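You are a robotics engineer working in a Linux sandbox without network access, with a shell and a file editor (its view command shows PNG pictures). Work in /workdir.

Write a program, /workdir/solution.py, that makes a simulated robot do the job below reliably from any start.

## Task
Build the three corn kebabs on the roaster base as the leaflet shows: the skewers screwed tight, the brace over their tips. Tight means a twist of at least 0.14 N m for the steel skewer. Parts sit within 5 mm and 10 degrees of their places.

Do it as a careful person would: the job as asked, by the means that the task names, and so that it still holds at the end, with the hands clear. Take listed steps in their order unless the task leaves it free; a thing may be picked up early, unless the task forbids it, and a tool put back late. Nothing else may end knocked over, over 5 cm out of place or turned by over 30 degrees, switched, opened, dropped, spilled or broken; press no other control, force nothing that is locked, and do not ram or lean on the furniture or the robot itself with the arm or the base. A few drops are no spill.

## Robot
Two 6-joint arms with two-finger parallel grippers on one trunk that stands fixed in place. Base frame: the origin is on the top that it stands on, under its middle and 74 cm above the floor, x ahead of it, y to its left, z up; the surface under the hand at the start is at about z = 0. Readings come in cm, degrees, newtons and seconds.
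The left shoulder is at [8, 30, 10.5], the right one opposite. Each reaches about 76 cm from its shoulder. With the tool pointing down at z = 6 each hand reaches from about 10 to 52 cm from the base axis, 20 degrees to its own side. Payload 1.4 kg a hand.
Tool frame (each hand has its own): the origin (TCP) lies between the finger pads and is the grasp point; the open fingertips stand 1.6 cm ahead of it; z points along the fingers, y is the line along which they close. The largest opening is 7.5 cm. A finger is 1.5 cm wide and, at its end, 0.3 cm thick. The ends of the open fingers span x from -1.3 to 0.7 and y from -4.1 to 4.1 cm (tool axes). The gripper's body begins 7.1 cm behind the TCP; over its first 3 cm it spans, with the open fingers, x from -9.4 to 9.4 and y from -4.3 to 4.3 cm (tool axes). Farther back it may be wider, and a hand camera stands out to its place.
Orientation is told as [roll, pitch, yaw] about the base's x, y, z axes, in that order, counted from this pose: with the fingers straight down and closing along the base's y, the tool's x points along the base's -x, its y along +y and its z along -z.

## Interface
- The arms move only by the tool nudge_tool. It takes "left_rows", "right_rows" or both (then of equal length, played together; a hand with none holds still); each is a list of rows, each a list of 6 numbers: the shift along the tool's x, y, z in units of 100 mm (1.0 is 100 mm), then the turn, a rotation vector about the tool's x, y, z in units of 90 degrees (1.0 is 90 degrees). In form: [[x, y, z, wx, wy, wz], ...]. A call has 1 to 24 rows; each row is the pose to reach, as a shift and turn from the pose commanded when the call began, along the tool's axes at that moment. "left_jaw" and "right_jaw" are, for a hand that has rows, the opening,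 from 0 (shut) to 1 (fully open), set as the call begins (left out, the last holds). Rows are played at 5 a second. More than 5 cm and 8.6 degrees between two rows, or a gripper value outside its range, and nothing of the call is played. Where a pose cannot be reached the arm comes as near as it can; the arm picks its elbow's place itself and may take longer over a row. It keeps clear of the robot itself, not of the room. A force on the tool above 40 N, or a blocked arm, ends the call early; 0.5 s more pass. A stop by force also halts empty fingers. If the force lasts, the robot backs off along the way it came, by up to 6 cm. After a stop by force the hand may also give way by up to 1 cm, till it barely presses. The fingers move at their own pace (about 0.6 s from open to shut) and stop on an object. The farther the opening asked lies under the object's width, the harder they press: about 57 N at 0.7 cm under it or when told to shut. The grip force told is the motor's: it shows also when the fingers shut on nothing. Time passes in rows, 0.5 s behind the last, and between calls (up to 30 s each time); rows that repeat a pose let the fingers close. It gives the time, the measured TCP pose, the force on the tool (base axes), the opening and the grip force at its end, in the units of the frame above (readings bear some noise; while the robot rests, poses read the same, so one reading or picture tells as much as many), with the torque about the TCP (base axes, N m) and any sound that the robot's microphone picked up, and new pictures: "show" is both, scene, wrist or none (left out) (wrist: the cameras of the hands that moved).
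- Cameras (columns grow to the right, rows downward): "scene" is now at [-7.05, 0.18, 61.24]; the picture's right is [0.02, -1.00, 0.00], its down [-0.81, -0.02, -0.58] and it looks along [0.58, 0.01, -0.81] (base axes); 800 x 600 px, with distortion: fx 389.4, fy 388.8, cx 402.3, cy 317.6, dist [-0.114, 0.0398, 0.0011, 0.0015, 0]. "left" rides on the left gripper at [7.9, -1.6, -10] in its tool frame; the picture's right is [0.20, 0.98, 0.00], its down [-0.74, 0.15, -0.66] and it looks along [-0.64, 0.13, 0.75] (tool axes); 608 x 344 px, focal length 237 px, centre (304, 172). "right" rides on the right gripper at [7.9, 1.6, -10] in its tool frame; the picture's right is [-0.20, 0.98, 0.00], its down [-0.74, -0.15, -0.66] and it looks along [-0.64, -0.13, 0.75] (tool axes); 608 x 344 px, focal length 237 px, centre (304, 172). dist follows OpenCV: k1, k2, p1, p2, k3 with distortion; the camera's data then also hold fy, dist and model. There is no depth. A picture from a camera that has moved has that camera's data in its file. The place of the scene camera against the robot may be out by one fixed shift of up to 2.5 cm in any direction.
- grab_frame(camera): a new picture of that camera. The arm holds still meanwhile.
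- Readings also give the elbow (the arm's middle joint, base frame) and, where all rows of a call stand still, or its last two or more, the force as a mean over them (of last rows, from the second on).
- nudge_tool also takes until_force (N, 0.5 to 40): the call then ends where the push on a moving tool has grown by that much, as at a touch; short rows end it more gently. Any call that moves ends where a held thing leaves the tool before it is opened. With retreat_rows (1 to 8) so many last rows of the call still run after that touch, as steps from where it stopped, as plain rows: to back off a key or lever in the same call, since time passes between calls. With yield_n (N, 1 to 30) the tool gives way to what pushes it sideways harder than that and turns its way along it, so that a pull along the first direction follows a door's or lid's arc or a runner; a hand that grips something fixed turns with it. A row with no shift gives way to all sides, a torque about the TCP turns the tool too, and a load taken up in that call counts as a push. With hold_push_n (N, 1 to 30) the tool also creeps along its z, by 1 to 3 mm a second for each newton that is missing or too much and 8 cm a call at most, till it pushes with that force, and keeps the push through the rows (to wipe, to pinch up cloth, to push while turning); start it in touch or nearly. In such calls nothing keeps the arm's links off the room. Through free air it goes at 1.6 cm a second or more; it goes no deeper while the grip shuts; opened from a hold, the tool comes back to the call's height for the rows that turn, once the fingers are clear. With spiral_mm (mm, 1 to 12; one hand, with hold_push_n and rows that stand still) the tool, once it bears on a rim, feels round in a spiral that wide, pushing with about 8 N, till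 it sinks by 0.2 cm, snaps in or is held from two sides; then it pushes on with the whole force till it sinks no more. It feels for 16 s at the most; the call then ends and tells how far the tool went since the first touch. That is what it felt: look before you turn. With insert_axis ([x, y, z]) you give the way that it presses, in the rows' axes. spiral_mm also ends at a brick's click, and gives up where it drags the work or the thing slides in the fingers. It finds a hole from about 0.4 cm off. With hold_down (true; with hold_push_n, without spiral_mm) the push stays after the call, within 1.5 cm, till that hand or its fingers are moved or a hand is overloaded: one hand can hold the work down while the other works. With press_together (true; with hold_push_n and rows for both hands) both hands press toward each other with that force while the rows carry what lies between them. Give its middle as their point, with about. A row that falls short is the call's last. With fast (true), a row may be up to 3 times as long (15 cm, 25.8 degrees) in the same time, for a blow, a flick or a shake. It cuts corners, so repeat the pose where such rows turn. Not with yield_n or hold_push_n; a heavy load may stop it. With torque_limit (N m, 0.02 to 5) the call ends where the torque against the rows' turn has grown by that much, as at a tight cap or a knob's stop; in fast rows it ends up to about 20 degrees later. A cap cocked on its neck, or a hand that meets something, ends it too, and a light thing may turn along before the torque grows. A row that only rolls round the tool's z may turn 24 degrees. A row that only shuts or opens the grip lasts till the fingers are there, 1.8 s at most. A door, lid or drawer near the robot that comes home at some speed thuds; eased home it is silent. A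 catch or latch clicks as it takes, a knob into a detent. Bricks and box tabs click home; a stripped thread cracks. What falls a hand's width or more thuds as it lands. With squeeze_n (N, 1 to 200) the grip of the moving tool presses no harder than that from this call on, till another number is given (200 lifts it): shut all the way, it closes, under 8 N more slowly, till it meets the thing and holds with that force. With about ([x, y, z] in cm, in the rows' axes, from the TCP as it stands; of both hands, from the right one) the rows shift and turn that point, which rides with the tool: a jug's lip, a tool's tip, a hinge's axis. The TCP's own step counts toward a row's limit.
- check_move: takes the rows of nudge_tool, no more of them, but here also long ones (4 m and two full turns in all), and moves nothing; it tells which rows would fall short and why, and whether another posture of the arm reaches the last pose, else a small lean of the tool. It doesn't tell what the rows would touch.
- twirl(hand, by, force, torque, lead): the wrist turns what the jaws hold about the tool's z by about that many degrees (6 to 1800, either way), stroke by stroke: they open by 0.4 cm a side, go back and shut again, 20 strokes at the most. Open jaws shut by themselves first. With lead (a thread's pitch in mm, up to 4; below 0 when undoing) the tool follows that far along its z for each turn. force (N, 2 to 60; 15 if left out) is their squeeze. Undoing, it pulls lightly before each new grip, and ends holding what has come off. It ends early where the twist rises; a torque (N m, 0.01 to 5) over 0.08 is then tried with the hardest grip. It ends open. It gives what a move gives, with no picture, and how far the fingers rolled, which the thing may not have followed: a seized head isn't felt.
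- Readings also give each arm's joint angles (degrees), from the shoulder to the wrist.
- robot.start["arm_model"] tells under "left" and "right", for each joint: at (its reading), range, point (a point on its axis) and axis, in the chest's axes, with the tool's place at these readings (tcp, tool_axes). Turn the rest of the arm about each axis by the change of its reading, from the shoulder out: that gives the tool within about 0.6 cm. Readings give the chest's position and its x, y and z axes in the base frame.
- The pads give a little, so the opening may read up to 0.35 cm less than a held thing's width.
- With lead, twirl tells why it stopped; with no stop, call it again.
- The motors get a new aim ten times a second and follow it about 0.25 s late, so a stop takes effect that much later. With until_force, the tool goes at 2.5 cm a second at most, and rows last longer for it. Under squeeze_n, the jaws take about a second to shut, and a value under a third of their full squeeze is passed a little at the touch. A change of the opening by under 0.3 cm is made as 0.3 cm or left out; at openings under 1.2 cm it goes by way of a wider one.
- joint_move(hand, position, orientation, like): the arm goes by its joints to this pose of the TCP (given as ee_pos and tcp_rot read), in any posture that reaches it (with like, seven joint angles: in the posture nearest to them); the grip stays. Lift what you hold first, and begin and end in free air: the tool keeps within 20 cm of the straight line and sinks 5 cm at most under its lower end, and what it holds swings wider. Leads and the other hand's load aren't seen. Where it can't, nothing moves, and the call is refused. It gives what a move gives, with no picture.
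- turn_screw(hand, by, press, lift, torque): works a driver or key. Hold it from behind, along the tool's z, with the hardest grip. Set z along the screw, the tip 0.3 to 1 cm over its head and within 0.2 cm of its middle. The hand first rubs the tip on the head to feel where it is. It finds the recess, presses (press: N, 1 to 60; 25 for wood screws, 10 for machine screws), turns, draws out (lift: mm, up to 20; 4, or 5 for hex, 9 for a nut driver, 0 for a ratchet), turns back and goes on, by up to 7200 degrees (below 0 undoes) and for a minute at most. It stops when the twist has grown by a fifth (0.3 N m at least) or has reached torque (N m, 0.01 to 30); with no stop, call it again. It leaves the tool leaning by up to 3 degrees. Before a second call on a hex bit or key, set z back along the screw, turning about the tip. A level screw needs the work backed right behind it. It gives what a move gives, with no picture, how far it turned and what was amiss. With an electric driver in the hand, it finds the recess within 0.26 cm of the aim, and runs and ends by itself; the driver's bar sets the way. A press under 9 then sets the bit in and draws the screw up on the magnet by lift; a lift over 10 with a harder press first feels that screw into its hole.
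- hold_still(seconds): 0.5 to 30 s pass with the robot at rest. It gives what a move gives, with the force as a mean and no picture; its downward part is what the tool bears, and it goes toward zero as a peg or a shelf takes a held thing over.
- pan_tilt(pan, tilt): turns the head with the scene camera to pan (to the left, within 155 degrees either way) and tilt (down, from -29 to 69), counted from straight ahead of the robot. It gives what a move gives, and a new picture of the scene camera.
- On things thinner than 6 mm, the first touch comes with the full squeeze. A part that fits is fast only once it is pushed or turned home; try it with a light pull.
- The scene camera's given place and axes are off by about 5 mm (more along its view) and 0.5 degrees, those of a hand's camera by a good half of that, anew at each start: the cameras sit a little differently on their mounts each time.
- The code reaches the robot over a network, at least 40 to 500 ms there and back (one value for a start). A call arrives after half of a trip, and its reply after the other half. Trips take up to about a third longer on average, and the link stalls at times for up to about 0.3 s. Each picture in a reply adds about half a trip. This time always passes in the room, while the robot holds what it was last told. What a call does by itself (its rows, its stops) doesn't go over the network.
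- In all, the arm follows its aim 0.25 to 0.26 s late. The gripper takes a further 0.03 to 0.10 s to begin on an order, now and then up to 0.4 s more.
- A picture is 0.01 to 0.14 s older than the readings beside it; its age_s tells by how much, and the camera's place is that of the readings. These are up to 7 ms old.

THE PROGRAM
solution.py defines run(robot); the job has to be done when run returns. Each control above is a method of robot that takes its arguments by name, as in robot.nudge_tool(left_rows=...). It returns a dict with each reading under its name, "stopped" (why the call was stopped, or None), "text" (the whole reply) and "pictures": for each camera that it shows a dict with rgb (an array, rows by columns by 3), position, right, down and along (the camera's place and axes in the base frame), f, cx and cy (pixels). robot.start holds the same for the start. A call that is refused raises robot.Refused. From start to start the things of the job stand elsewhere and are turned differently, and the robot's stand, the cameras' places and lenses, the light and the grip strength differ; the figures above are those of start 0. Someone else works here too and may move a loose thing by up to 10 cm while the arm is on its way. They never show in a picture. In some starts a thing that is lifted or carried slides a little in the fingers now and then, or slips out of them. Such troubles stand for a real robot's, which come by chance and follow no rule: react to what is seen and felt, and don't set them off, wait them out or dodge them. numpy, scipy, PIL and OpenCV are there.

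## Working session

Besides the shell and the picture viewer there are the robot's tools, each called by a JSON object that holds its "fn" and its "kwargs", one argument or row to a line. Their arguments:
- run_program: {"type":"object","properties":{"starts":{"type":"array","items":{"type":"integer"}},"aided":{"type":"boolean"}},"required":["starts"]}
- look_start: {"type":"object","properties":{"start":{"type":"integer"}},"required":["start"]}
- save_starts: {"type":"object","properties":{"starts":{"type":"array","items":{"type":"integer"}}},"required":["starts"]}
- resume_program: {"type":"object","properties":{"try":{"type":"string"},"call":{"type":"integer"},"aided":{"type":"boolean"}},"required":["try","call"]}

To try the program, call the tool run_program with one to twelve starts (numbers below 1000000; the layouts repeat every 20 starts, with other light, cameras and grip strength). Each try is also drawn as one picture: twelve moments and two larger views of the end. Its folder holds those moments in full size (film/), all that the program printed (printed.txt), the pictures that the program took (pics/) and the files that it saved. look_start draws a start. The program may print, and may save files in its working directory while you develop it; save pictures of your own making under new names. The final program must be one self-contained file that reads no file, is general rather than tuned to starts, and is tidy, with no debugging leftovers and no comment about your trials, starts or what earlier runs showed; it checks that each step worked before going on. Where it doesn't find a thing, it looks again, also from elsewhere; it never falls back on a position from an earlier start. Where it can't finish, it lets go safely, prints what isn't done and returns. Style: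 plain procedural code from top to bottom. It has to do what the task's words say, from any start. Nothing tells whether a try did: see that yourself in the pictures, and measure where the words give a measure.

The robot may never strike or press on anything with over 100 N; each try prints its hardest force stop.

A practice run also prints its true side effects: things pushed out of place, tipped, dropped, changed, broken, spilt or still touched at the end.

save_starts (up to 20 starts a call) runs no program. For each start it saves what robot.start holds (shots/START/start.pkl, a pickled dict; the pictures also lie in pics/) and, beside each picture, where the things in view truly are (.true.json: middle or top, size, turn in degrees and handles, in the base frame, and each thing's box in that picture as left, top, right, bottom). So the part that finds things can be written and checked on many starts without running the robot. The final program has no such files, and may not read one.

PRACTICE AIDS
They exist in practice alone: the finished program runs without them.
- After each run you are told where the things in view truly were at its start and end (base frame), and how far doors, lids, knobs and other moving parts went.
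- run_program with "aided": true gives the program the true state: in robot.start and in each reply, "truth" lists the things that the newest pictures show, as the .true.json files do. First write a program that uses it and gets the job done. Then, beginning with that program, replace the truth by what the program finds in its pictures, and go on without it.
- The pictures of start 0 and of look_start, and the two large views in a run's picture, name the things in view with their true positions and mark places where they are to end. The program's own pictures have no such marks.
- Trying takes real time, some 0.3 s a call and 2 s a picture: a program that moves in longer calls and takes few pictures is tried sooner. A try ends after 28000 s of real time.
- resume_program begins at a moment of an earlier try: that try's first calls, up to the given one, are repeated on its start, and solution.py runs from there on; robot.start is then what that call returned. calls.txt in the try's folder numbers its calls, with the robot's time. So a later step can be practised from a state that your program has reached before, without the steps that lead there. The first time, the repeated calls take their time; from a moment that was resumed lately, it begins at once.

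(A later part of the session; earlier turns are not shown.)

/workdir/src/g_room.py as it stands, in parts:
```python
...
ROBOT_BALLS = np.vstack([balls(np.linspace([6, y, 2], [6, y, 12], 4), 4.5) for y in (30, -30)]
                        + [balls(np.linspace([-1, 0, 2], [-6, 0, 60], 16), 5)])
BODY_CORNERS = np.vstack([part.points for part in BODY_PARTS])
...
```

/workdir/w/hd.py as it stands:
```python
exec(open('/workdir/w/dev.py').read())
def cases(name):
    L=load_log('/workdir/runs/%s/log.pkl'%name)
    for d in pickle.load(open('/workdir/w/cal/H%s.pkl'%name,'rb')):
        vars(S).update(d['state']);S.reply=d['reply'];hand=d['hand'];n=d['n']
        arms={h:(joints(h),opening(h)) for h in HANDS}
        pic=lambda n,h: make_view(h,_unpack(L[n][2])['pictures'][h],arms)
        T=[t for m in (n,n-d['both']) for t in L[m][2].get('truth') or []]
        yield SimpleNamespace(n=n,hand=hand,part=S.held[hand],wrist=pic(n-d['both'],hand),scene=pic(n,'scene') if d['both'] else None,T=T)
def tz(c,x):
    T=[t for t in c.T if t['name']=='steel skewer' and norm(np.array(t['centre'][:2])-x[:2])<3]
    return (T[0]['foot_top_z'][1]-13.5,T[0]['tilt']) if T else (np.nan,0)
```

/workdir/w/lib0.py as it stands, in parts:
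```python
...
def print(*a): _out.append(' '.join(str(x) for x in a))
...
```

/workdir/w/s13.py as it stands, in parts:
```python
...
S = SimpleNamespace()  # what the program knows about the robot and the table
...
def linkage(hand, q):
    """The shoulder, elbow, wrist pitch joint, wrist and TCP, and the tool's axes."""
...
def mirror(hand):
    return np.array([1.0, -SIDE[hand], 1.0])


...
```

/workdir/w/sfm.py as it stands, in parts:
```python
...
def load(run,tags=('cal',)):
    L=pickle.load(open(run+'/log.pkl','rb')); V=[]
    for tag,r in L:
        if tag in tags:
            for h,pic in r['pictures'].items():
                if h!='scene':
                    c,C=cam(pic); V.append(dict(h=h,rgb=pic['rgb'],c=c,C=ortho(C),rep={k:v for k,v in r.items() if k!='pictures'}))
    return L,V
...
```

```bash
cd /workdir && cat src/a_kin.py src/c_cal.py && cat w/build.py w/devlog.py && cat w/e16.py
```

```text
"""Builds the three corn kebabs: skewers screwed on, four layers of rounds, the brace on top.

Lengths are in cm, angles in degrees, forces in N. A pose is (point, 3x3 matrix of axes).
"""
from itertools import islice, product
from types import SimpleNamespace

import cv2
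import numpy as np
from scipy import sparse
from scipy.sparse.csgraph import connected_components, dijkstra
from scipy.sparse.linalg import spsolve
from scipy.spatial import ConvexHull, KDTree
from scipy.spatial.distance import cdist
from scipy.spatial.transform import Rotation

HANDS = ("left", "right")
SIDE = {"left": 1, "right": -1}
UP = np.array([0.0, 0.0, 1.0])
TOOL_DOWN = np.diag([-1.0, 1.0, -1.0])
JOINT_LOW = np.array([-148.0, -88, 2, -88, -88, -118])
JOINT_HIGH = np.array([148.0, 118, 175, 88, 88, 118])
FULL_OPEN = 7.5

S = SimpleNamespace()  # what the program knows about the robot and the table


# ---------------------------------------------------------------- geometry and kinematics

def unit(v):
    return v / np.maximum(np.linalg.norm(v, axis=-1, keepdims=True), 1e-9)


def norm(v):
    return float(np.linalg.norm(v))


def turn(vector):
    """The matrix of a rotation vector."""
    return Rotation.from_rotvec(vector, degrees=True).as_matrix()


def turn_of(matrix):
    return Rotation.from_matrix(matrix).as_rotvec(degrees=True)


def about(axis, angle):
    """The turn about the base's x (0), y (1) or z (2)."""
    c, s = np.cos(np.radians(angle)), np.sin(np.radians(angle))
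    i, j = (axis + 1) % 3, (axis + 2) % 3
    m = np.eye(3)
    m[i, i], m[i, j], m[j, i], m[j, j] = c, -s, s, c
    return m


def heading(angle):
    return np.array([np.cos(np.radians(angle)), np.sin(np.radians(angle)), 0.0])


def bearing(v):
    return float(np.degrees(np.arctan2(v[1], v[0])))


def wrap(angle, period=360):
    return (angle + period / 2) % period - period / 2


def tool_axes(yaw, pitch, roll=0.0):
    """The fingers point down, swung by pitch toward the heading yaw; the camera trails."""
    return about(2, yaw) @ about(1, -pitch) @ about(0, roll) @ TOOL_DOWN


def shoulder(hand):
    return np.array([6.0, 30.0 * SIDE[hand], 10.5])


def linkage(hand, q):
    """The shoulder, elbow, wrist pitch joint, wrist and TCP, and the tool's axes."""
    swing = about(2, q[0])
    first = shoulder(hand) + 2 * swing[:, 0]
    elbow = first + swing @ about(1, q[1]) @ [0, 0, 26.4]
    knuckle = elbow + swing @ about(1, q[1] + q[2] - 90) @ [24.5, 0, 6]
    axes = swing @ about(1, q[1] + q[2] + q[3] - 180)
    wrist = knuckle - 7.4 * axes[:, 2]
    axes = axes @ about(0, q[4]) @ about(2, q[5]) @ TOOL_DOWN
    return np.array([first, elbow, knuckle, wrist, wrist + axes @ [4.4, 0, 16.63]]), axes


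def forward(hand, q):
    points, axes = linkage(hand, q)
    return points[4], axes


def inverse(hand, point, axes):
    """The six joint angles for a pose; beyond reach the elbow's angle is out of its range."""
    wrist = point - axes @ [4.4, 0, 16.63] - shoulder(hand)
    swing = bearing(wrist)
    z = about(2, -swing) @ axes[:, 2]
    pitch, side = np.arctan2(-z[0], -z[2]), np.degrees(np.arcsin(np.clip(z[1], -1, 1)))
    rest = (about(2, swing) @ about(1, np.degrees(pitch)) @ about(0, side) @ TOOL_DOWN).T @ axes
    out, high = norm(wrist[:2]) - 2 + 7.4 * np.sin(pitch), wrist[2] + 7.4 * np.cos(pitch)
    upper, fore, crook = 26.4, np.hypot(24.5, 6), np.arctan2(6, 24.5)
    cosine = (out ** 2 + high ** 2 - upper ** 2 - fore ** 2) / (2 * upper * fore)
    bend = np.arccos(np.clip(cosine, -1, 1))
    lift = np.arctan2(out, high) - np.arctan2(fore * np.sin(bend), upper + fore * np.cos(bend))
    lift, elbow, pitch = np.degrees([lift, bend + crook, pitch])
    return np.array([swing, lift, elbow if cosine < 0.97 else -90.0, pitch + 180 - lift - elbow,
                     side, -bearing(rest[:, 0])])


def joint_error(hand, q, fault):
    """How far the joints truly lie from their readings: fixed offsets, and sag under the weight."""
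    points, axes = linkage(hand, q)
    middles = np.vstack([(points[:3] + points[1:4]) / 2, points[3] + 6 * axes[:, 2]])
    weights = np.array([13.0, 10, 4.5, 11])
    load = [weights[j:] @ (middles[j:] - points[j]) @ heading(q[0]) / 100 for j in range(3)]
    load += [weights[3] * 0.06 * (axes[:, 2] @ heading(q[0] + 90)) * -1]
    return fault[:6] + np.r_[0, fault[6:10] * load, 0]


def true_pose(hand, q, fault=None):
    """Where the tool truly is at the joint readings q."""
    fault = S.fault[hand] if fault is None else fault
    point, axes = forward(hand, q + joint_error(hand, q, fault))
    tilt = turn(fault[13:16])
    return shoulder(hand) + fault[10:13] + tilt @ (point - shoulder(hand)), tilt @ axes


def joints_for(hand, point, axes):
    """The joint readings at which the tool truly has this pose."""
    fault = S.fault[hand]
    tilt = turn(fault[13:16]).T
    q = inverse(hand, shoulder(hand) + tilt @ (point - shoulder(hand) - fault[10:13]), tilt @ axes)
    return q - joint_error(hand, q, fault)


def joint_room(q):
    return float(min((q - JOINT_LOW).min(), (JOINT_HIGH - q).min()))


# ---------------------------------------------------------------- calibration

# How large the faults may be. An arm: joint offsets, sag, place and tilt of its foot,
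# shift and turn of its camera, focal length. The head: shift and turn of its camera.
ARM_SPREAD = np.array([0.01, 0.5, 0.5, 3, 2, 3, 0.015, 0.015, 0.1, 0.12] + [2] * 6 + [0.08] * 3 + [0.2] * 3 + [0.002])
HEAD_SPREAD = np.array([1.5] * 3 + [0.7] * 3)
USUAL_FAULT = np.r_[np.zeros(6), 0.04, 0.02, 0.38, 0.75, np.zeros(13)]
JOINT_SLACK = np.array([0.13, 0.08, 0.08, 0.08, 0.08, 0.08])


def find_mount(hand, views):
    """How the camera sits on the hand, from the edges of the open fingers."""
    eye, axes = camera_on_tool(hand, np.zeros(6))
    image = np.median([view.image for view in views], axis=0).astype(np.uint8)
    still = SimpleNamespace(image=image, free=np.ones(image.shape[:2], np.uint8), fields={},
                            eye=eye, axes=axes, f=views[0].told[2], middle=views[0].middle)
    lines = [np.linspace(a, b, 14) for a, b in GRIPPER_EDGES * mirror(hand)]

    def shape(x, view):
        return [(line - eye - x[:3]) @ turn(x[3:]) + eye for line in lines]

    x, _ = search([still], shape, np.zeros(6), lattice((0.9, 0.06), (0.9, 0.06), (0.9, 0.06), 0, 0, 0), 1.5)
    return fit([still], shape, x, [0.3] * 6)[0]


def feature_tracks(views):
    """Spots that several pictures show: rows of (view, spot, column, row), and the spots' places."""
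    sift = cv2.SIFT_create(1200, contrastThreshold=0.015, enable_precise_upscale=True)
    pixels, marks = [], []
    for view in views:
        mask = cv2.erode(view.free, np.ones((15, 15)))
        keys, found = sift.detectAndCompute(cv2.cvtColor(view.image, cv2.COLOR_RGB2GRAY), mask)
        small = [k for k, key in enumerate(keys) if key.size < 12]
        pixels.append(np.array([keys[k].pt for k in small]).reshape(-1, 2))
        marks.append(np.sqrt(found[small] / found[small].sum(1, keepdims=True)) if small else np.zeros((0, 128)))
    first = np.cumsum([0] + [len(p) for p in pixels])
    links = []
    for i, j in zip(*np.tril_indices(len(views), -1)):
        if min(len(marks[i]), len(marks[j])) < 15:
            continue
        gaps = 1 - marks[i] @ marks[j].T
        two = np.partition(gaps, 1, axis=1)
        partner = gaps.argmin(1)
        own = np.flatnonzero((two[:, 0] < 0.6 * two[:, 1]) & (gaps.argmin(0)[partner] == np.arange(len(gaps))))
        if len(own) < 12:
            continue
        flat = [(pixels[k][chosen] - views[k].middle) / views[k].f for k, chosen in ((i, own), (j, partner[own]))]
        _, agree = cv2.findEssentialMat(*flat, np.eye(3), cv2.RANSAC, 0.999, 0.003)
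        if agree is not None and agree.sum() >= 12:
            own = own[agree.ravel() > 0]
            links += zip(first[i] + own, first[j] + partner[own])
    graph = sparse.coo_matrix((np.ones(len(links)), np.array(links, int).reshape(-1, 2).T), shape=(first[-1],) * 2)
    labels = connected_components(graph, directed=False)[1]
    owner = np.repeat(np.arange(len(views)), np.diff(first))
    lines = np.vstack([rays(view, p) for view, p in zip(views, pixels)])
    eyes, pixels = np.array([view.eye for view in views])[owner], np.vstack(pixels)
    rows, spots = [], []
    for label in np.flatnonzero(np.bincount(labels) >= 3):
        track = np.flatnonzero(labels == label)
        across = np.eye(3) - lines[track, :, None] * lines[track, None, :]
        if len(set(owner[track])) < 0.9 * len(track) or np.linalg.eigvalsh(across.mean(0))[0] < 0.005:
            continue
        spot = np.linalg.solve(across.sum(0), np.einsum("nij,nj->i", across, eyes[track]))
        if norm(spot - [40, 0, 10]) < 65 and (((spot - eyes[track]) * lines[track]).sum(1) > 5).all():
            rows += [(owner[k], len(spots), *pixels[k]) for k in track]
            spots.append(spot)
    return np.array(rows), np.array(spots)


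def drift(hand, fault):
    """The mean shift and turn of the true TCP against its readings where the hand usually works,
    in units of their usual size: the arm's readings are zeroed there."""
    offsets = lattice((6, 12), (6, 12), (4, 8))
    places = offsets + [34, 30 * SIDE[hand], 10]
    errors = np.array([true_pose(hand, inverse(hand, place, TOOL_DOWN), fault)[0] - place for place in places])
    return np.r_[errors.mean(0) / 0.07, np.degrees(np.cross(offsets, errors).mean(0)) / 58 / 0.15]


def calibrate(views):
    """Finds the faults of both arms and of the head's camera with which all the pictures agree."""
    for hand in HANDS:
        S.fault[hand][16:22] = find_mount(hand, [view for view in views if view.name == hand])
    for view in views:
        place_view(view)
    rows, spots = feature_tracks(views)
    if len(spots) < 40:
        return False
    which, spot, count = rows[:, 0].astype(int), rows[:, 1].astype(int), len(rows)
    prior = np.concatenate([S.fault["left"], S.fault["right"], S.fault["scene"], np.zeros(6 * len(views))])
    spread = np.concatenate([ARM_SPREAD, ARM_SPREAD, HEAD_SPREAD, np.tile(JOINT_SLACK, len(views))])
    faults = dict(zip(HANDS + ("scene",), np.split(np.arange(2 * len(ARM_SPREAD) + 6), len(ARM_SPREAD) * np.array([1, 2]))))
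    slacks = np.arange(len(prior) - 6 * len(views), len(prior)).reshape(-1, 6)
    x = prior.copy()
    for scale in (20, 10, 6, 4, 3, 2, 1.5, 1, 1, 0.7, 0.5, 0.5, 0.5):
        poses, chain = [], np.zeros((7 * len(views), len(x)))
        for i, view in enumerate(views):
            poses.append(camera_pose(view, x[faults[view.name]], x[slacks[i]]))
            for k in np.r_[faults[view.name], slacks[i]]:
                y = x.copy()
                y[k] += 0.01 * spread[k]
                eye, axes, f = camera_pose(view, y[faults[view.name]], y[slacks[i]])
                change = np.r_[eye - poses[i][0], np.radians(turn_of(axes @ poses[i][1].T)), f - poses[i][2]]
                chain[7 * i:7 * i + 7, k] = 100 * change
        eyes, axes, f = (np.array(part)[which] for part in zip(*poses))
        reach = spots[spot] - eyes
        local = np.einsum("nij,ni->nj", axes, reach)
        flat = local[:, :2] / local[:, 2:]
        miss = flat * f[:, None] + np.array([view.middle for view in views])[which] - rows[:, 2:]
        weight = 2 / np.sqrt(1 + (miss ** 2).sum(1) / scale ** 2) * (np.linalg.norm(miss, axis=1) < 5 * scale)
        by_spot = np.concatenate([np.tile(np.eye(2), (count, 1, 1)), -flat[..., None]], 2) @ axes.transpose(0, 2, 1)
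        by_spot *= (f / local[:, 2])[:, None, None]
        by_view = np.concatenate([-by_spot, np.cross(by_spot, reach[:, None]), flat[..., None]], 2)
        by_view, by_spot = (sparse.bsr_matrix((block * weight[:, None, None], index, np.arange(count + 1)),
                                              shape=(2 * count, block.shape[2] * size)).tocsr()
                            for block, index, size in ((by_view, which, len(views)), (by_spot, spot, len(spots))))
        drifts, by_fault = [drift(hand, x[faults[hand]]) for hand in HANDS], np.zeros((2, 6, len(x)))
        for i, hand in enumerate(HANDS):
            trials = x[faults[hand]] + 0.01 * np.diag(ARM_SPREAD)
            by_fault[i][:, faults[hand]] = 100 * np.transpose([drift(hand, trial) - drifts[i] for trial in trials])
        whole = sparse.bmat([[by_view @ sparse.csr_matrix(chain), by_spot], [sparse.csr_matrix(np.vstack(by_fault)), None]])
        hold = np.r_[np.ones(len(x)), np.full(spots.size, 0.01)]
        pull = np.r_[(x - prior) / spread, np.zeros(spots.size)]
        step = -spsolve((whole.T @ whole + sparse.diags(hold)).tocsc(),
                        whole.T @ np.r_[(miss * weight[:, None]).ravel(), np.ravel(drifts)] + pull)
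        x += step[:len(x)] * spread
        spots += step[len(x):].reshape(-1, 3)
    for name in faults:
        S.fault[name] = x[faults[name]]
    for view, slack in zip(views, slacks):
        place_view(view, x[slack])
    S.spots = spots[np.bincount(spot, np.linalg.norm(miss, axis=1) < 0.7, len(spots)) >= 3]
    note("calibrated", len(S.spots), "spots", np.percentile(np.linalg.norm(miss, axis=1), [50, 75]), "slack", x[slacks[[v.name != "scene" for v in views]]].std(0))  #dev
    return np.median(np.linalg.norm(miss, axis=1)) < 0.8

# build.py final | build.py EXP.py|main [RUN CALL]
import sys,glob,re
a=sys.argv[1:]
parts=[open(f).read() for f in sorted(glob.glob('/workdir/src/[a-y]_*.py'))]
parts.append(open('/workdir/src/z_run.py' if a[0] in('final','main') else a[0]).read())
s='\n'.join(parts)
if a[0]=='final':
    s=''.join(l for l in s.splitlines(True) if '#dev' not in l)
else:
    rp=(glob.glob('/workdir/runs/%s_*'%a[1])[0]+'/log.pkl',int(a[2])) if len(a)>1 else ()
    s+='\nREPLAY=%r\n'%(rp,)+open('/workdir/w/devlog.py').read()
compile(s,'solution.py','exec')
open('/workdir/solution.py','w').write(s)

# ---------------------------------------------------------------- dev harness
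import pickle, time, os, sys, traceback
np.set_printoptions(precision=2, suppress=True, linewidth=220)
NOTES = []
def note(*a):
    NOTES.append(' '.join(str(round(x, 3) if isinstance(x, float) else x) for x in a))
    if getattr(S, 'echo', 0): print(NOTES[-1])
def _pack(r):
    r = dict(r)
    r['pictures'] = {k: dict(p, rgb=cv2.imencode('.png', p['rgb'], [cv2.IMWRITE_PNG_COMPRESSION, 1])[1]) for k, p in (r.get('pictures') or {}).items()}
    return r
def _unpack(r):
    r = dict(r)
    r['pictures'] = {k: dict(p, rgb=cv2.imdecode(p['rgb'], 1)) for k, p in (r.get('pictures') or {}).items()}
    return r
def load_log(path):
    out = []
    with open(path, 'rb') as f:
        while True:
            try: out.append(pickle.load(f))
            except EOFError: return out
def true_of(kind, x):
    T = [np.array(t['centre']) for t in S.robot.truth or [] if kind in t['name'] and ('brace' in t['name']) == (kind == 'brace')]
    c = x[:3] + axis_of(x) * (ROUNDS[kind][1] / 2 if kind in ROUNDS else 6.75)
    return 'true-est %s' % min((t - c for t in T), key=norm) if T and kind != 'brace' else ''
def show(views, shape, p):
    if not S.robot.f: return
    os.makedirs('ov', exist_ok=True)
    for name in {v.name for v in views}:
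        vs = [v for v in views if v.name == name]
        im = cv2.resize(vs[0].image[..., ::-1], None, fx=2, fy=2, interpolation=cv2.INTER_CUBIC)
        for v in vs:
            P = np.vstack(shape(p, v))
            for u, ok in zip(project(v, P), shows(v, P)):
                if abs(u).max() < 2000: cv2.circle(im, (int(round(2 * u[0] + .5)), int(round(2 * u[1] + .5))), 1, (255, 0, 255) if ok else (255, 200, 0), -1)
        if name == 'scene':
            u = (project(vs[0], S.base[:3] + 8 * UP) * 2).astype(int); im = im[max(u[1] - 230, 0):u[1] + 200, max(u[0] - 250, 0):u[0] + 250]
        cv2.imwrite('ov/%04d_%s%d.jpg' % (S.robot.n, name, len(views)), im, [cv2.IMWRITE_JPEG_QUALITY, 88])
class ReplayEnd(BaseException): pass
class Tape:
    def __init__(s, robot, replay=None, upto=0):
        s.robot, s.n, s.upto = robot, 0, upto
        s.old = load_log(replay) if replay else None
        s.f = open('log.pkl', 'wb') if robot else None
        s.Refused = robot.Refused if robot else KeyError
        s.start = _unpack(s.old[0][2]) if s.old else robot.start
        s.truth = s.start.get('truth')
        s.put(('start', {}, _pack(s.start)))
    def put(s, e):
        if s.f: pickle.dump(e, s.f); s.f.flush()
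    def __getattr__(s, name):
        def call(**kw):
            s.n += 1
            if s.old and s.n <= s.upto:
                if s.n >= len(s.old): raise ReplayEnd()
                e = s.old[s.n]
                if e[0] != name: note('!!REPLAY MISMATCH', s.n, e[0], name); raise ReplayEnd()
                r = _unpack(e[2]); s.put(e)
            else:
                if not s.robot: raise ReplayEnd()
                r = getattr(s.robot, name)(**kw); s.put((name, kw, _pack(r)))
            if r.get('truth'): s.truth = r['truth']
            if 'time' in r:
                hs = [h for h in HANDS if h + '_rows' in kw or kw.get('hand') == h]
                extra = [l for l in r['text'].split('\n') if l and not l.startswith(('time', 'left_', 'right_', 'chest', 'head', 'left joints', 'right joints', 'stopped', 'pictures'))]
                if extra or r['stopped'] or getattr(S, 'verbose', 0):
                    note('  #%d t%.0f' % (s.n, r['time']), name, *['%s %s F%s T%s w%.2f g%.0f' % (h[0], r[h + '_ee_pos'], r[h + '_ft_force'], r[h + '_wrist_torque'], r[h + '_width'], r[h + '_gripper_force']) for h in hs], r['stopped'] or '', *extra)
            return r
        return call
_run = run
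def run(robot):
    t0 = time.process_time()
    try: _run(Tape(robot, *REPLAY))
    except ReplayEnd: note('replay end')
    except Exception:
        note(traceback.format_exc()); print(traceback.format_exc()[-160:])
    finally:
        note('cpu', time.process_time() - t0)
        if robot: open('out.txt', 'w').write('\n'.join(NOTES) + '\n')

def grasp_height(kind, pitch, old=grasp_height):
    return 4.3 if kind == 'skewer' else old(kind, pitch)

def selfcheck():
    out = []
    for hand in HANDS:
        follow(hand, rising(hand, *goal(hand), 20), step=2.5)
        follow(hand, [stance(hand, *REST)])
        anchor(hand)
    rng = np.random.default_rng(1)
    hand = 'left'
    point, axes = forward(hand, S.command[hand])
    while len(out) < 700:
        p = shoulder(hand) * [1, 1, 0] + rng.uniform(8, 26) * heading(rng.uniform(-80, 50)) + rng.uniform(1, 14) * UP
        a = tool_axes(rng.uniform(-180, 180), rng.uniform(0, 65))
        q = inverse(hand, p, a)
        if joint_room(q) < 2: continue
        c = clearance(hand, q, 6, ROBOT_BALLS[:8])
        if not -1 < c < 4.5 and rng.random() < 0.9: continue
        path = [forward(hand, x) for x in np.linspace(S.command[hand], q, 5)[1:]]
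        rows = [np.r_[axes.T @ (p - point) / 10, turn_of(axes.T @ a) / 90].tolist() for p, a in path]
        try: r = S.robot.robot.check_move(left_rows=rows)
        except S.robot.Refused as e: r = {'text': 'refused ' + str(e)}
        out.append((q, c, r['text']))
    pickle.dump(out, open('self.pkl', 'wb'))

def run(robot):
    global SLIP_SPREAD
    begin(robot)
    if os.getcwd().endswith('start1'): return selfcheck()
    views = survey()
    calibrate(views)
    map_table(views)
    del views
    order = np.argsort(-np.linalg.norm(studs(S.base) - shoulder("right"), axis=1))
    k = order[0]
    hand = fetch("skewer", k)
    part = S.held[hand]
    site = site_for(part.kind, k)
    plan = plan_mount(hand, part.kind, part.grasp, site)
    hovers = [posture(hand, site.top + height * UP, plan.axes, part.grasp) for height in (3, 2.2, HOVER)]
    travel(hand, next(q for q in hovers if joint_room(q) > 2))
    trials = [(0, 0, 'own'), (0, 0, 'built'), (0.25, 0, 'own'), (0.25, 0, 'built'), (0.25, 120, 'own'), (0.25, 120, 'built'), (0.35, 240, 'own'), (0.35, 240, 'built'), (0.2, 300, 'own'), (0.2, 60, 'own')]
    for r, a, method in trials:
        note('TRIAL', r, a, method, 'n', S.robot.n)
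        top, axes = line_up(hand, site, plan.axes, r * heading(a))
        up = goal(hand)
        def report(s):
            note('  ==', s, held_place(hand, part.slip)[:3] - top, force(hand))
        move(hand, goal(hand)[0] - (LOW_HOVER + (0.8 if method == 'own' else 0.1)) * UP, step=0.4)
        report('down')
        if method == 'own':
            p0, a0 = goal(hand)
            for r0, r1 in ((0.05, 0.25), (0.25, 0.4), (0.4, 0.5)):
                turns = 2
                path = [joints_for(hand, p0 + (r0 + (r1 - r0) * t) * heading(360 * turns * t), a0) for t in np.linspace(0, 1, 33)]
                follow(hand, path, step=0.22)
                report('spiral %.2f' % r1)
                if held_place(hand, part.slip)[2] - top[2] < -0.5: break
            move(hand, p0, step=0.3)
        else:
            down = forward(hand, S.command[hand])[1].T @ -UP
            play(hand, [S.command[hand]] * 2, hold_push_n=5, spiral_mm=5, insert_axis=down.tolist())
            S.command[hand] = S.goal[hand] = joints(hand)
        report('end')
        x, top2 = see_site(hand, site)
        move(hand, goal(hand)[0] + 2.2 * UP, step=0.8)
        anchor(hand)
```

```bash
cd /workdir && ls runs/015_start2 && grep -v "^  #" runs/015_start2/out.txt | cut -c1-210 | head -70; cat w/t29.py | head -40
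```

```text
calls.txt
film
film.png
log.pkl
out.txt
ov
pics
printed.txt
solution.py
calibrated 627 spots [0.17 0.37] slack [0.08 0.03 0.03 0.03 0.03 0.02]
take skewer right [ 44.05 -13.71   1.23   0.12  -0.11   0.  ] n 71
    sight skewer [-0.01 -0.1  -0.   -0.2   0.1   0.  ] share 0.89 like 1.78
    width 0.37
    held skewer n 82 slip [ 0.01 -0.05 -0.07  0.19 -0.42  0.1 ] share 0.712 0.71 at [ 44.09 -13.76   1.16  -0.41  -0.34   0.1 ] true-est [-0.04  0.1   0.09]
    held skewer n 84 slip [-0.   -0.05 -0.06  0.17 -0.44  0.09] share 0.717 0.72 at [ 43.59 -13.89   3.67   0.41  -0.04   0.18] true-est [-0.04  0.09  0.08]
mount skewer 0 [44.47  4.35  2.24] low 1.262 n 84
    held skewer n 87 slip [-0.01  0.02 -0.51 -1.6  -4.1  -0.19] share 0.378 0.38 at [44.69  4.15  4.46 -3.13 -0.45 19.99] true-est [-0.02 -0.1   0.5 ]
    site [-0.01  0.03 -0.4  -1.91 -2.29 -0.15  0.05 -0.08 -0.   -0.01  0.01  0.05] shares [0.37 0.74 0.35 0.57] off [ 0.11 -0.47  2.32]
    held skewer n 92 slip [-0.01  0.03 -0.62 -2.03 -4.85 -0.23] share 0.411 0.41 at [44.64  4.65  2.59 -1.76 -1.66 19.75] true-est [-0.13  0.04  0.56]
    site [-0.01  0.03 -0.48 -1.84 -3.94 -0.18 -0.1   0.02 -0.09  0.02  0.01 -0.02] shares [0.4  0.71 0.25 0.53] off [-0.05  0.25  0.39]
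    held skewer n 101 slip [ 0.02  0.02 -0.17 -0.88 -1.72 -0.12] share 0.465 0.36 at [44.22  4.22  3.02  2.79  0.92 20.03] true-est [-0.14  0.07  0.14]
    site [-0.01  0.03 -0.36 -1.51 -2.86 -0.13 -0.07  0.06 -0.04  0.    0.01  0.  ] shares [0.32 0.75 0.3  0.54] off [-0.18 -0.06  0.54]
    held skewer n 108 slip [-0.01  0.03 -0.59 -1.98 -4.43 -0.21] share 0.398 0.4 at [44.76  4.37  2.41 -1.35 -0.37 19.88] true-est [-0.   -0.13  0.55]
    site [-0.02  0.03 -0.47 -2.1  -3.37 -0.17 -0.01 -0.06 -0.01  0.    0.01  0.03] shares [0.39 0.73 0.24 0.54] off [ 0.17 -0.17  0.28]
    held skewer n 113 slip [ 0.    0.03 -0.47 -1.33 -4.37 -0.21] share 0.386 0.33 at [44.37  4.49  1.91 -0.25 -1.47 19.89] true-est [-0.14 -0.02  0.44]
    sunk [-0.1   0.06 -0.34] [1.5 0.9 2.8]
    held skewer n 116 slip [-0.01  0.06 -0.65 -2.34 -4.97 -0.32] share 0.446 0.45 at [44.41  4.45  3.14 -0.73 -0.6  19.79] true-est [-0.12 -0.08  0.61]
    site [-0.01  0.05 -0.56 -2.32 -4.2  -0.24 -0.05  0.01 -0.02  0.01  0.01  0.01] shares [0.45 0.85 0.27 0.54] off [-0.2   0.02  0.97]
    held skewer n 125 slip [ 0.01  0.02 -0.1  -0.8  -1.21 -0.13] share 0.454 0.39 at [44.14  4.22  3.02  3.2   1.06 20.07] true-est [-0.02 -0.14  0.05]
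    site [-0.01  0.04 -0.25 -1.45 -2.02 -0.13 -0.02 -0.06 -0.03 -0.    0.02  0.01] shares [0.32 0.75 0.28 0.55] off [-0.24 -0.21  0.59]
    held skewer n 129 slip [-0.01  0.02 -0.58 -1.85 -4.52 -0.18] share 0.432 0.43 at [44.73  4.58  2.41 -2.13 -1.28 20.16] true-est [ 0.02 -0.13  0.54]
    site [-0.01  0.03 -0.45 -1.95 -3.49 -0.16  0.01 -0.08 -0.02 -0.01  0.02  0.02] shares [0.42 0.79 0.25 0.53] off [0.18 0.03 0.27]
    held skewer n 138 slip [-0.01  0.04 -0.65 -2.17 -4.95 -0.26] share 0.446 0.45 at [44.94  4.56  2.77 -1.87 -1.02 19.8 ] true-est [-0.12  0.06  0.69]
    site [-0.01  0.04 -0.54 -2.14 -3.99 -0.22 -0.11  0.07 -0.03  0.02  0.   -0.05] shares [0.44 0.92 0.29 0.53] off [0.24 0.2  0.6 ]
    held skewer n 145 slip [-0.01  0.05 -0.63 -2.07 -4.91 -0.25] share 0.355 0.35 at [44.5   4.23  1.7  -0.52 -0.44 19.82] true-est [ 0.06 -0.18  0.65]
    sunk [-0.09 -0.05 -0.57] [2.  1.9 3.7]
    low [44.5   4.26  1.69 -0.68 -0.56 19.83] [1.3 0.5 2.5]
    sight skewer [ 0.39  0.17 -0.   -0.34  0.04  0.  ] share 0.136 like 0.272
spin left [ 36.3 -98.7] n 149
    stroke 0.0 None [ 0.04 -0.02  0.01] [ 1.9 -0.7  1. ]
      TRUE []
    stroke 0.0 None [ 0.03 -0.02  0.02] [-2.3  1.2 -0.9]
      TRUE []
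    stroke 0.0 None [ 0.   -0.03  0.02] [-2.5  0.9 -1.1]
      TRUE []
    stroke 0.0 None [0.01 0.   0.06] [-1.6  1.1 -1.3]
      TRUE []
    stroke 0.0 None [-0.01 -0.02  0.03] [-1.7  1.2 -1. ]
      TRUE []
    stroke 0.0 None [ 0.   -0.01 -0.02] [-2.1  0.8 -1.1]
      TRUE []
    stroke 0.0 None [0.02 0.01 0.01] [-2.1  2.4 -1.9]
      TRUE []
    stroke 0.0 None [-0.03 -0.01 -0.02] [ 0.3 -0.4  0.8]
      TRUE []
    stroke 0.0 None [ 0.04  0.02 -0.01] [2.  0.3 0.5]
      TRUE []
tighten left [-123.7 -158.7] n 206
    stroke 0.0 None [ 0.   -0.01  0.04] [ 1.2 -1.3  2.2]
      TRUE []
    stroke 0.0 None [0.02 0.03 0.02] [ 0.9 -1.5  2.3]
      TRUE []
    stroke 0.51 stopped in row 12 (left hand): the torque grew by the amount asked; the commanded pose is now the measured one [-0.1   0.12  0.  ] [-1.   1.1 -0.3]
      TRUE []
take skewer right [ 44.06 -21.49   1.23  -0.25  -0.03   0.  ] n 233
    sight skewer [-0.04  0.04 -0.   -0.52  0.05  0.  ] share 0.89 like 1.779
    width 0.41
    held skewer n 242 slip [ 0.01 -0.03  0.01 -0.13 -0.37  0.07] share 0.716 0.72 at [ 44.08 -21.49   1.24  -1.16   0.09   0.06] true-est [0.06 0.08 0.01]
    held skewer n 244 slip [ 0.01 -0.03 -0.03 -0.14 -1.    0.08] share 0.841 0.84 at [ 43.67 -21.52   3.74  -0.88   0.03   0.12] true-est [0.03 0.12 0.01]
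mount skewer 1 [36.85  9.17  2.24] low 1.262 n 244
    held skewer n 247 slip [-0.02  0.02 -0.25 -0.16 -2.27 -0.04] share 0.448 0.45 at [36.68  9.12  4.63 -0.28 -0.4  40.01] true-est [0.15 0.02 0.32]
    site [-0.01  0.04  0.04 -0.49  0.1  -0.1   0.05 -0.03 -0.02  0.01  0.02  0.17] shares [0.45 0.77 0.29 0.59] off [-0.3  -0.32  2.67]
    held skewer n 256 slip [-0.02  0.02 -0.42 -0.15 -4.14 -0.04] share 0.542 0.47 at [37.23  9.63  2.17 -2.35 -3.45 39.84] true-est [-0.05  0.17  0.5 ]
    site [-0.    0.02 -0.1  -0.3  -1.52 -0.07 -0.11  0.09  0.02  0.01 -0.    0.31] shares [0.46 0.73 0.23 0.53] off [0.08 0.29 0.25]
    held skewer n 265 slip [-0.01  0.02 -0.49 -0.47 -4.93 -0.09] share 0.443 0.44 at [37.24  9.35  2.33 -2.29 -2.3  39.84] true-est [0.03 0.12 0.53]
    site [-0.01  0.04 -0.32 -1.46 -3.29 -0.18 -0.01  0.04 -0.07 -0.02  0.02 -0.13] shares [0.46 0.71 0.3  0.52] off [ 0.34 -0.05  0.19]
    held skewer n 275 slip [-0.01  0.03 -0.4  -1.7  -3.86 -0.23] share 0.396 0.4 at [36.84  9.02  2.46 -0.34  0.13 39.73] true-est [-0.    0.06  0.29]
    site [-0.01  0.05 -0.31 -1.86 -2.35 -0.2  -0.09 -0.03 -0.18  0.02  0.03  0.19] shares [0.43 0.66 0.32 0.57] off [-0.23 -0.35  0.13]
    held skewer n 282 slip [-0.01  0.03 -0.41 -1.75 -3.84 -0.19] share 0.419 0.42 at [36.85  9.33  1.87 -0.86 -1.4  39.94] true-est [0.15 0.03 0.49]
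exec(open('/workdir/w/hd.py').read())
ROD=0.2
def sk(x,view,fat=0):
    foot,axis,eye=x[:3],axis_of(x),view.eye
    return [rim(foot+1.96*axis,axis,1.26+fat,eye,'far'),rim(foot+1.86*axis,axis,1.29+fat,eye,'near'),rim(foot,axis,1.28,eye,'near'),*flanks(foot,axis,1.3,.2,1.75,eye,4)]+rod_shape(x,view)
for name in sys.argv[1:]:
  print(name);prev={}
  for c in cases(name):
    if c.part.kind!='skewer' or c.scene is None: continue
    hand=c.hand;key=tuple(c.part.x[:2]);out=[]
    x0=held_place(hand,np.zeros(6));z,tilt=tz(c,x0)
    start=c.part.slip*[0,0,1,0,0,0] if c.part.slip[2]<-.9 else np.zeros(6)
    x=held_place(hand,start)
    wr=variant(c.wrist,of_base=False);sc=variant(c.scene,of_base=False)
    views=[wr,sc,round_held(c.wrist,c.part,x),round_held(c.scene,c.part,x)]
    for fatspread in (1e-4,.1):
        def shape(p,view):
            drift, shift = np.r_[p[6:9], 0, 0, 0], np.r_[p[9:11], 0, 0, 0, p[11]]
            if view.of_base: return base_shape(S.base + shift - drift * (view.name == hand), view)
            return sk(held_place(hand, p) + drift * (view.name != hand), view,p[12+(view.name==hand)])
        p,_=fit(views[:1],shape,np.r_[start,np.zeros(8)],SLIP_SPREAD+[0]*7+[fatspread],(4,3,2,1.5),np.zeros(14));out.append(p[[2,4,13]])
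        p,_=fit(views,shape,np.r_[start,np.zeros(8)],SLIP_SPREAD+[.1]*3+[.3,.3,2]+[fatspread]*2,(4,3,2,1.5),np.zeros(14));out.append(np.r_[p[[2,4,12,13]],held_place(hand,p)[2]+p[8]-z])
    print(c.n,'z0-z %.2f'%(x0[2]-z),*out)
```

```bash
cd /workdir && grep -h "^  #" runs/015_start*/out.txt runs/016_start*/out.txt | cut -c1-420 | grep -i -E "reach|body" | head -5; python3 - <<'E'
import pickle,collections,re
o=pickle.load(open('/workdir/runs/016_start1/self.pkl','rb'))
c=collections.Counter(re.sub(r'\d+\.\d+|-?\d\d+','N',t)[:330] for q,cl,t in o)
for t,n in c.most_common(6): print(n,repr(t))
E
cat w/hd.py; cat w/p1.py
```

```text
  #559 t1037 nudge_tool l [17.49, 23.28, 6.39] F[0.5, -1.0, 0.9] T[-0.02, 0.05, 0.03] w6.29 g0  left hand out of reach, approached as far as the arm can: row 2 (row 2: the arm would meet the robot's body; short by 0.9 cm and 0.0 degrees)
  #560 t1038 nudge_tool l [17.45, 23.29, 6.3] F[-0.5, 0.2, 1.2] T[0.03, 0.03, 0.02] w6.29 g0  left hand out of reach, approached as far as the arm can: row 1 (row 1: the arm would meet the robot's body; short by 0.7 cm and 0.0 degrees)
573 'every row is in reach'
23 "left hand would fall short: row 4 (row 4: the arm would meet the robot's body; short by N cm and N degrees; no clear posture reaches the last pose from here)"
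21 "left hand would fall short: row 4 (row 4: the arm would meet the robot's body; short by N cm and N degrees; no clear posture reaches the last pose from here; it does with the tool turned by [N, N, -N] degrees about the base axes)"
14 "left hand would fall short: row 4 (row 4: the arm would meet the robot's body; short by N cm and N degrees; no clear posture reaches the last pose from here; it does with the tool turned by [N, N, N] degrees about the base axes)"
10 "left hand would fall short: row 4 (row 4: the arm would meet the robot's body; short by N cm and N degrees; no clear posture reaches the last pose from here; it does with the tool turned by [-N, N, -N] degrees about the base axes)"
8 "left hand would fall short: row 4 (row 4: the arm would meet the robot's body; short by N cm and N degrees; no clear posture reaches the last pose from here; it does with the tool turned by [-N, N, N] degrees about the base axes)"
exec(open('/workdir/w/dev.py').read())
def cases(name):
    L=load_log('/workdir/runs/%s/log.pkl'%name)
    for d in pickle.load(open('/workdir/w/cal/H%s.pkl'%name,'rb')):
        vars(S).update(d['state']);S.reply=d['reply'];hand=d['hand'];n=d['n']
        arms={h:(joints(h),opening(h)) for h in HANDS}
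        pic=lambda n,h: make_view(h,_unpack(L[n][2])['pictures'][h],arms)
        T=[t for m in (n,n-d['both']) for t in L[m][2].get('truth') or []]
        yield SimpleNamespace(n=n,hand=hand,part=S.held[hand],wrist=pic(n-d['both'],hand),scene=pic(n,'scene') if d['both'] else None,T=T)
def tz(c,x):
    T=[t for t in c.T if t['name']=='steel skewer' and norm(np.array(t['centre'][:2])-x[:2])<3]
    return (T[0]['foot_top_z'][1]-13.5,T[0]['tilt']) if T else (np.nan,0)
exec(open('w/dev.py').read())
def setup(k):
    S.fault,S.base,S.loose,S.boards,S.fixed=pickle.load(open('w/cal/M%d.pkl'%k,'rb'))
    S.built=[];S.skewers=[None]*3;S.chance=np.random.default_rng(0);S.held={h:None for h in HANDS};S.goal={h:stance(h,*REST) for h in HANDS}
    S.loose=[p for p in S.loose if p.likeness>1.15]
def rm(p): S.loose=[q for q in S.loose if q is not p]
def carry(kind,site):
    t0=time.process_time()
    c=sorted([p for p in S.loose if p.kind==kind],key=lambda p:norm(p.x[:3]-S.base[:3]))
    for p in c:
        pk=plan_direct(p,site)
        if pk: break
    if not pk:
        for p in c:
            r=plan_relay(p,site)
            if r: break
        if not r:
            print('   ',kind,'NO PLAN',[p.x for p in c]);rm(c[0]);return None
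        print('   ',kind,'relay',r[0].hand,p.x,'->',r[1]);p.x=r[1];pk=plan_direct(p,site)
    t1=time.process_time()
    h=pk.hand;rest=S.goal[h]
    try:
        n1=len(route(h,rest,pk.entry,pk.width,NOTHING))
    except Trouble as e: n1='NOWAY'
    rm(p)
    m=plan_mount(h,kind,pk.grasp,site)
    up=posture(h,pk.x[:3]+2.5*UP,axes_of(pk.x),pk.grasp);hov=posture(h,site.top+3*UP,m.axes,pk.grasp)
    if joint_room(hov)<2: hov=posture(h,site.top+HOVER*UP,m.axes,pk.grasp);print('    lowhover')
    try:
        n2=len(route(h,up,hov,WIDTHS[kind],load_of(SimpleNamespace(kind=kind,grasp=pk.grasp))))
    except Trouble as e: n2='NOWAY'
    pitch=np.degrees(np.arccos(-pk.grasp[1][2,2]))
    print('   ',kind,h,p.x[:5],'pitch %.0f'%pitch,'w %.1f'%(pk.width-WIDTHS[kind]),'slide %.1f'%(m.low-site.seat),'yaw %.0f'%wrap(bearing(-(m.axes@pk.grasp[1])[:,0])),'routes',n1,n2,'cpu %.1f %.1f'%(t1-t0,time.process_time()-t1))
    return m
if __name__=='__main__':
  for k in map(int,sys.argv[1:]):
    setup(k);print('start',k,S.base)
    order=sorted(range(3),key=lambda i:-norm(studs(S.base)[i]-shoulder('right')))
    sk=[]
    for i in order:
        site=site_for("skewer",i);carry("skewer",site)
        s=SimpleNamespace(kind='skewer',x=np.r_[site.top[:2],1.27,0,0,0],stack=3.2);S.built.append(s);sk.append(s);s.k=i;S.skewers[i]=s
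        t0=time.process_time()
        a=plan_strokes(s,11,(0,15,30),2.0,40);b=plan_strokes(s,1.55,(-22,-30),4,15)
        f=lambda a:a and (a.hand,len(a.yaws)*5-5,int(a.yaws[0]),round(np.degrees(np.arccos(-a.grasp[1][2,2]))))
        def rr(a,w):
            try: return len(route(a.hand,S.goal[a.hand],a.entry,w,NOTHING))
            except Exception: return 'NOWAY'
        print('      spin',f(a),'tight',f(b),rr(a,2.2),rr(b,4),'cpu %.1f'%(time.process_time()-t0))
    for kind in LAYERS:
        for s in sk:
            carry(kind,site_for(kind,s.k))
            S.built.append(SimpleNamespace(kind=kind,x=np.r_[s.x[:2],s.stack,0,0,0]));s.stack+=ROUNDS[kind][1]
    carry('brace',site_for("brace",0))
    sys.stdout.flush()
```

```bash
cd /workdir && cat > w/t30.py <<'E'
exec(open('/workdir/w/dev.py').read())
S.fault={'left':np.zeros(23),'right':np.zeros(23)};S.boards=[]
o=pickle.load(open('/workdir/runs/016_start1/self.pkl','rb'))
R=[]
for q,c,t in o:
    knots,axes=linkage('left',q)
    P=knots[4]+(BODY_CORNERS*mirror('left'))@axes.T
    g=(cdist(P,ROBOT_BALLS[:,:3])-ROBOT_BALLS[:,3]).min()
    R.append((g,c,'4' in t.split('(')[0]))
R=np.array(R)
for lo in range(-4,14):
    m=(R[:,0]>=lo)&(R[:,0]<lo+1)
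    if m.any(): print(lo,m.sum(),int(R[m,2].sum()))
print(set(t.split('(')[0] for q,c,t in o))
E
python3 w/t30.py; cat w/dev.py; cat w/t9.py
```

```text
-4 4 4
-3 1 1
-2 3 3
-1 5 3
0 23 20
1 51 22
2 94 36
3 79 15
4 84 14
5 85 6
6 74 2
7 49 1
8 34 0
9 29 0
10 19 0
11 14 0
12 17 0
13 12 0
{'left hand would fall short: row 3, 4 ', 'every row is in reach', 'left hand would fall short: row 4 '}
import pickle,glob,sys,time
for f in sorted(glob.glob('/workdir/src/[a-y]_*.py')): exec(compile(open(f).read(),f,'exec'))
np.set_printoptions(precision=2,suppress=True,linewidth=200)
note=print
def fresh(): S.skewers=[None]*3;S.fault={'left':USUAL_FAULT.copy(),'right':USUAL_FAULT.copy(),'scene':np.zeros(6)}
def rq(r,h): return inverse(h,np.array(r[h+'_ee_pos']),Rotation.from_euler('xyz',r[h+'_tcp_rot'],degrees=True).as_matrix()@TOOL_DOWN)
def overlay(v,curves,size=300,pad=1.3,gam=0.7,txt=''):
    U=project(v,np.vstack(curves));u=(U.min(0)+U.max(0))/2;s=size/((U.max(0)-U.min(0)).max()*pad)
    M=np.array([[s,0,size/2-u[0]*s],[0,s,size/2-u[1]*s]])
    im=cv2.warpAffine(v.image[...,::-1],M,(size,size),flags=cv2.INTER_CUBIC);im=((im/255.)**gam*255).astype(np.uint8)
    for p in (U-u)*s+size/2: cv2.circle(im,(int(round(p[0])),int(round(p[1]))),1,(255,0,255),-1)
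    cv2.putText(im,txt,(2,12),0,.45,(255,0,0),1)
    return im
def sheet(ims,cols=6,out='/workdir/w/o.png'):
    ims=list(ims)
    while len(ims)%cols: ims.append(ims[0]*0)
    cv2.imwrite(out,np.vstack([np.hstack(ims[i:i+cols]) for i in range(0,len(ims),cols)]))
exec(open('/workdir/w/devlog.py').read().split('_run = run')[0].replace('def note(','def note2('))
def dataset(k,cal=True):
    """views of the survey of start k, truth"""
    d=sorted(glob.glob('/workdir/runs/01[012]_start%d'%k))[0];L=load_log(d+'/log.pkl');fresh();V=[];T=[];last=L[0][2]
    for name,kw,r in L[1:]:
        if 'time' in r: last=r
        for t in r.get('truth') or []:
            if not any(t['name']==u['name'] and norm(np.array(t['centre'])-u['centre'])<1 for u in T): T.append(t)
        for h,p in _unpack(r)['pictures'].items():
            V.append(make_view(h,p,{g:(rq(last,g),last[g+'_width']) for g in HANDS}))
    if cal:
        S.fault,S.spots,poses=pickle.load(open('/workdir/w/cal/%d.pkl'%k,'rb'))
        for v,p in zip(V,poses): place_view(v);v.eye,v.axes,v.f=p
    return V,T
STARTS=[0,1,2]+list(range(4,20))

def crop(v,p,r,size=100):
    u=project(v,p);s=size/(2*r*v.f/((p-v.eye)@v.axes[:,2]))
    return cv2.warpAffine(v.image[...,::-1],np.array([[s,0,size/2-u[0]*s],[0,s,size/2-u[1]*s]]),(size,size),flags=cv2.INTER_CUBIC)
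exec(open('w/dev.py').read())
for k in map(int,sys.argv[1:]):
    V,T=dataset(k);t0=time.process_time();map_table(V);P=S.loose
    print('start',k,'cpu %.1f'%(time.process_time()-t0),[count(P,n) for n in SHAPES],len(S.fixed),[(p.kind,round(p.share,2),round(p.col,2)) for p in P if p.likeness<1.3])
    pickle.dump((S.fault,S.base,S.loose,S.boards,S.fixed),open('w/cal/M%d.pkl'%k,'wb'))
```

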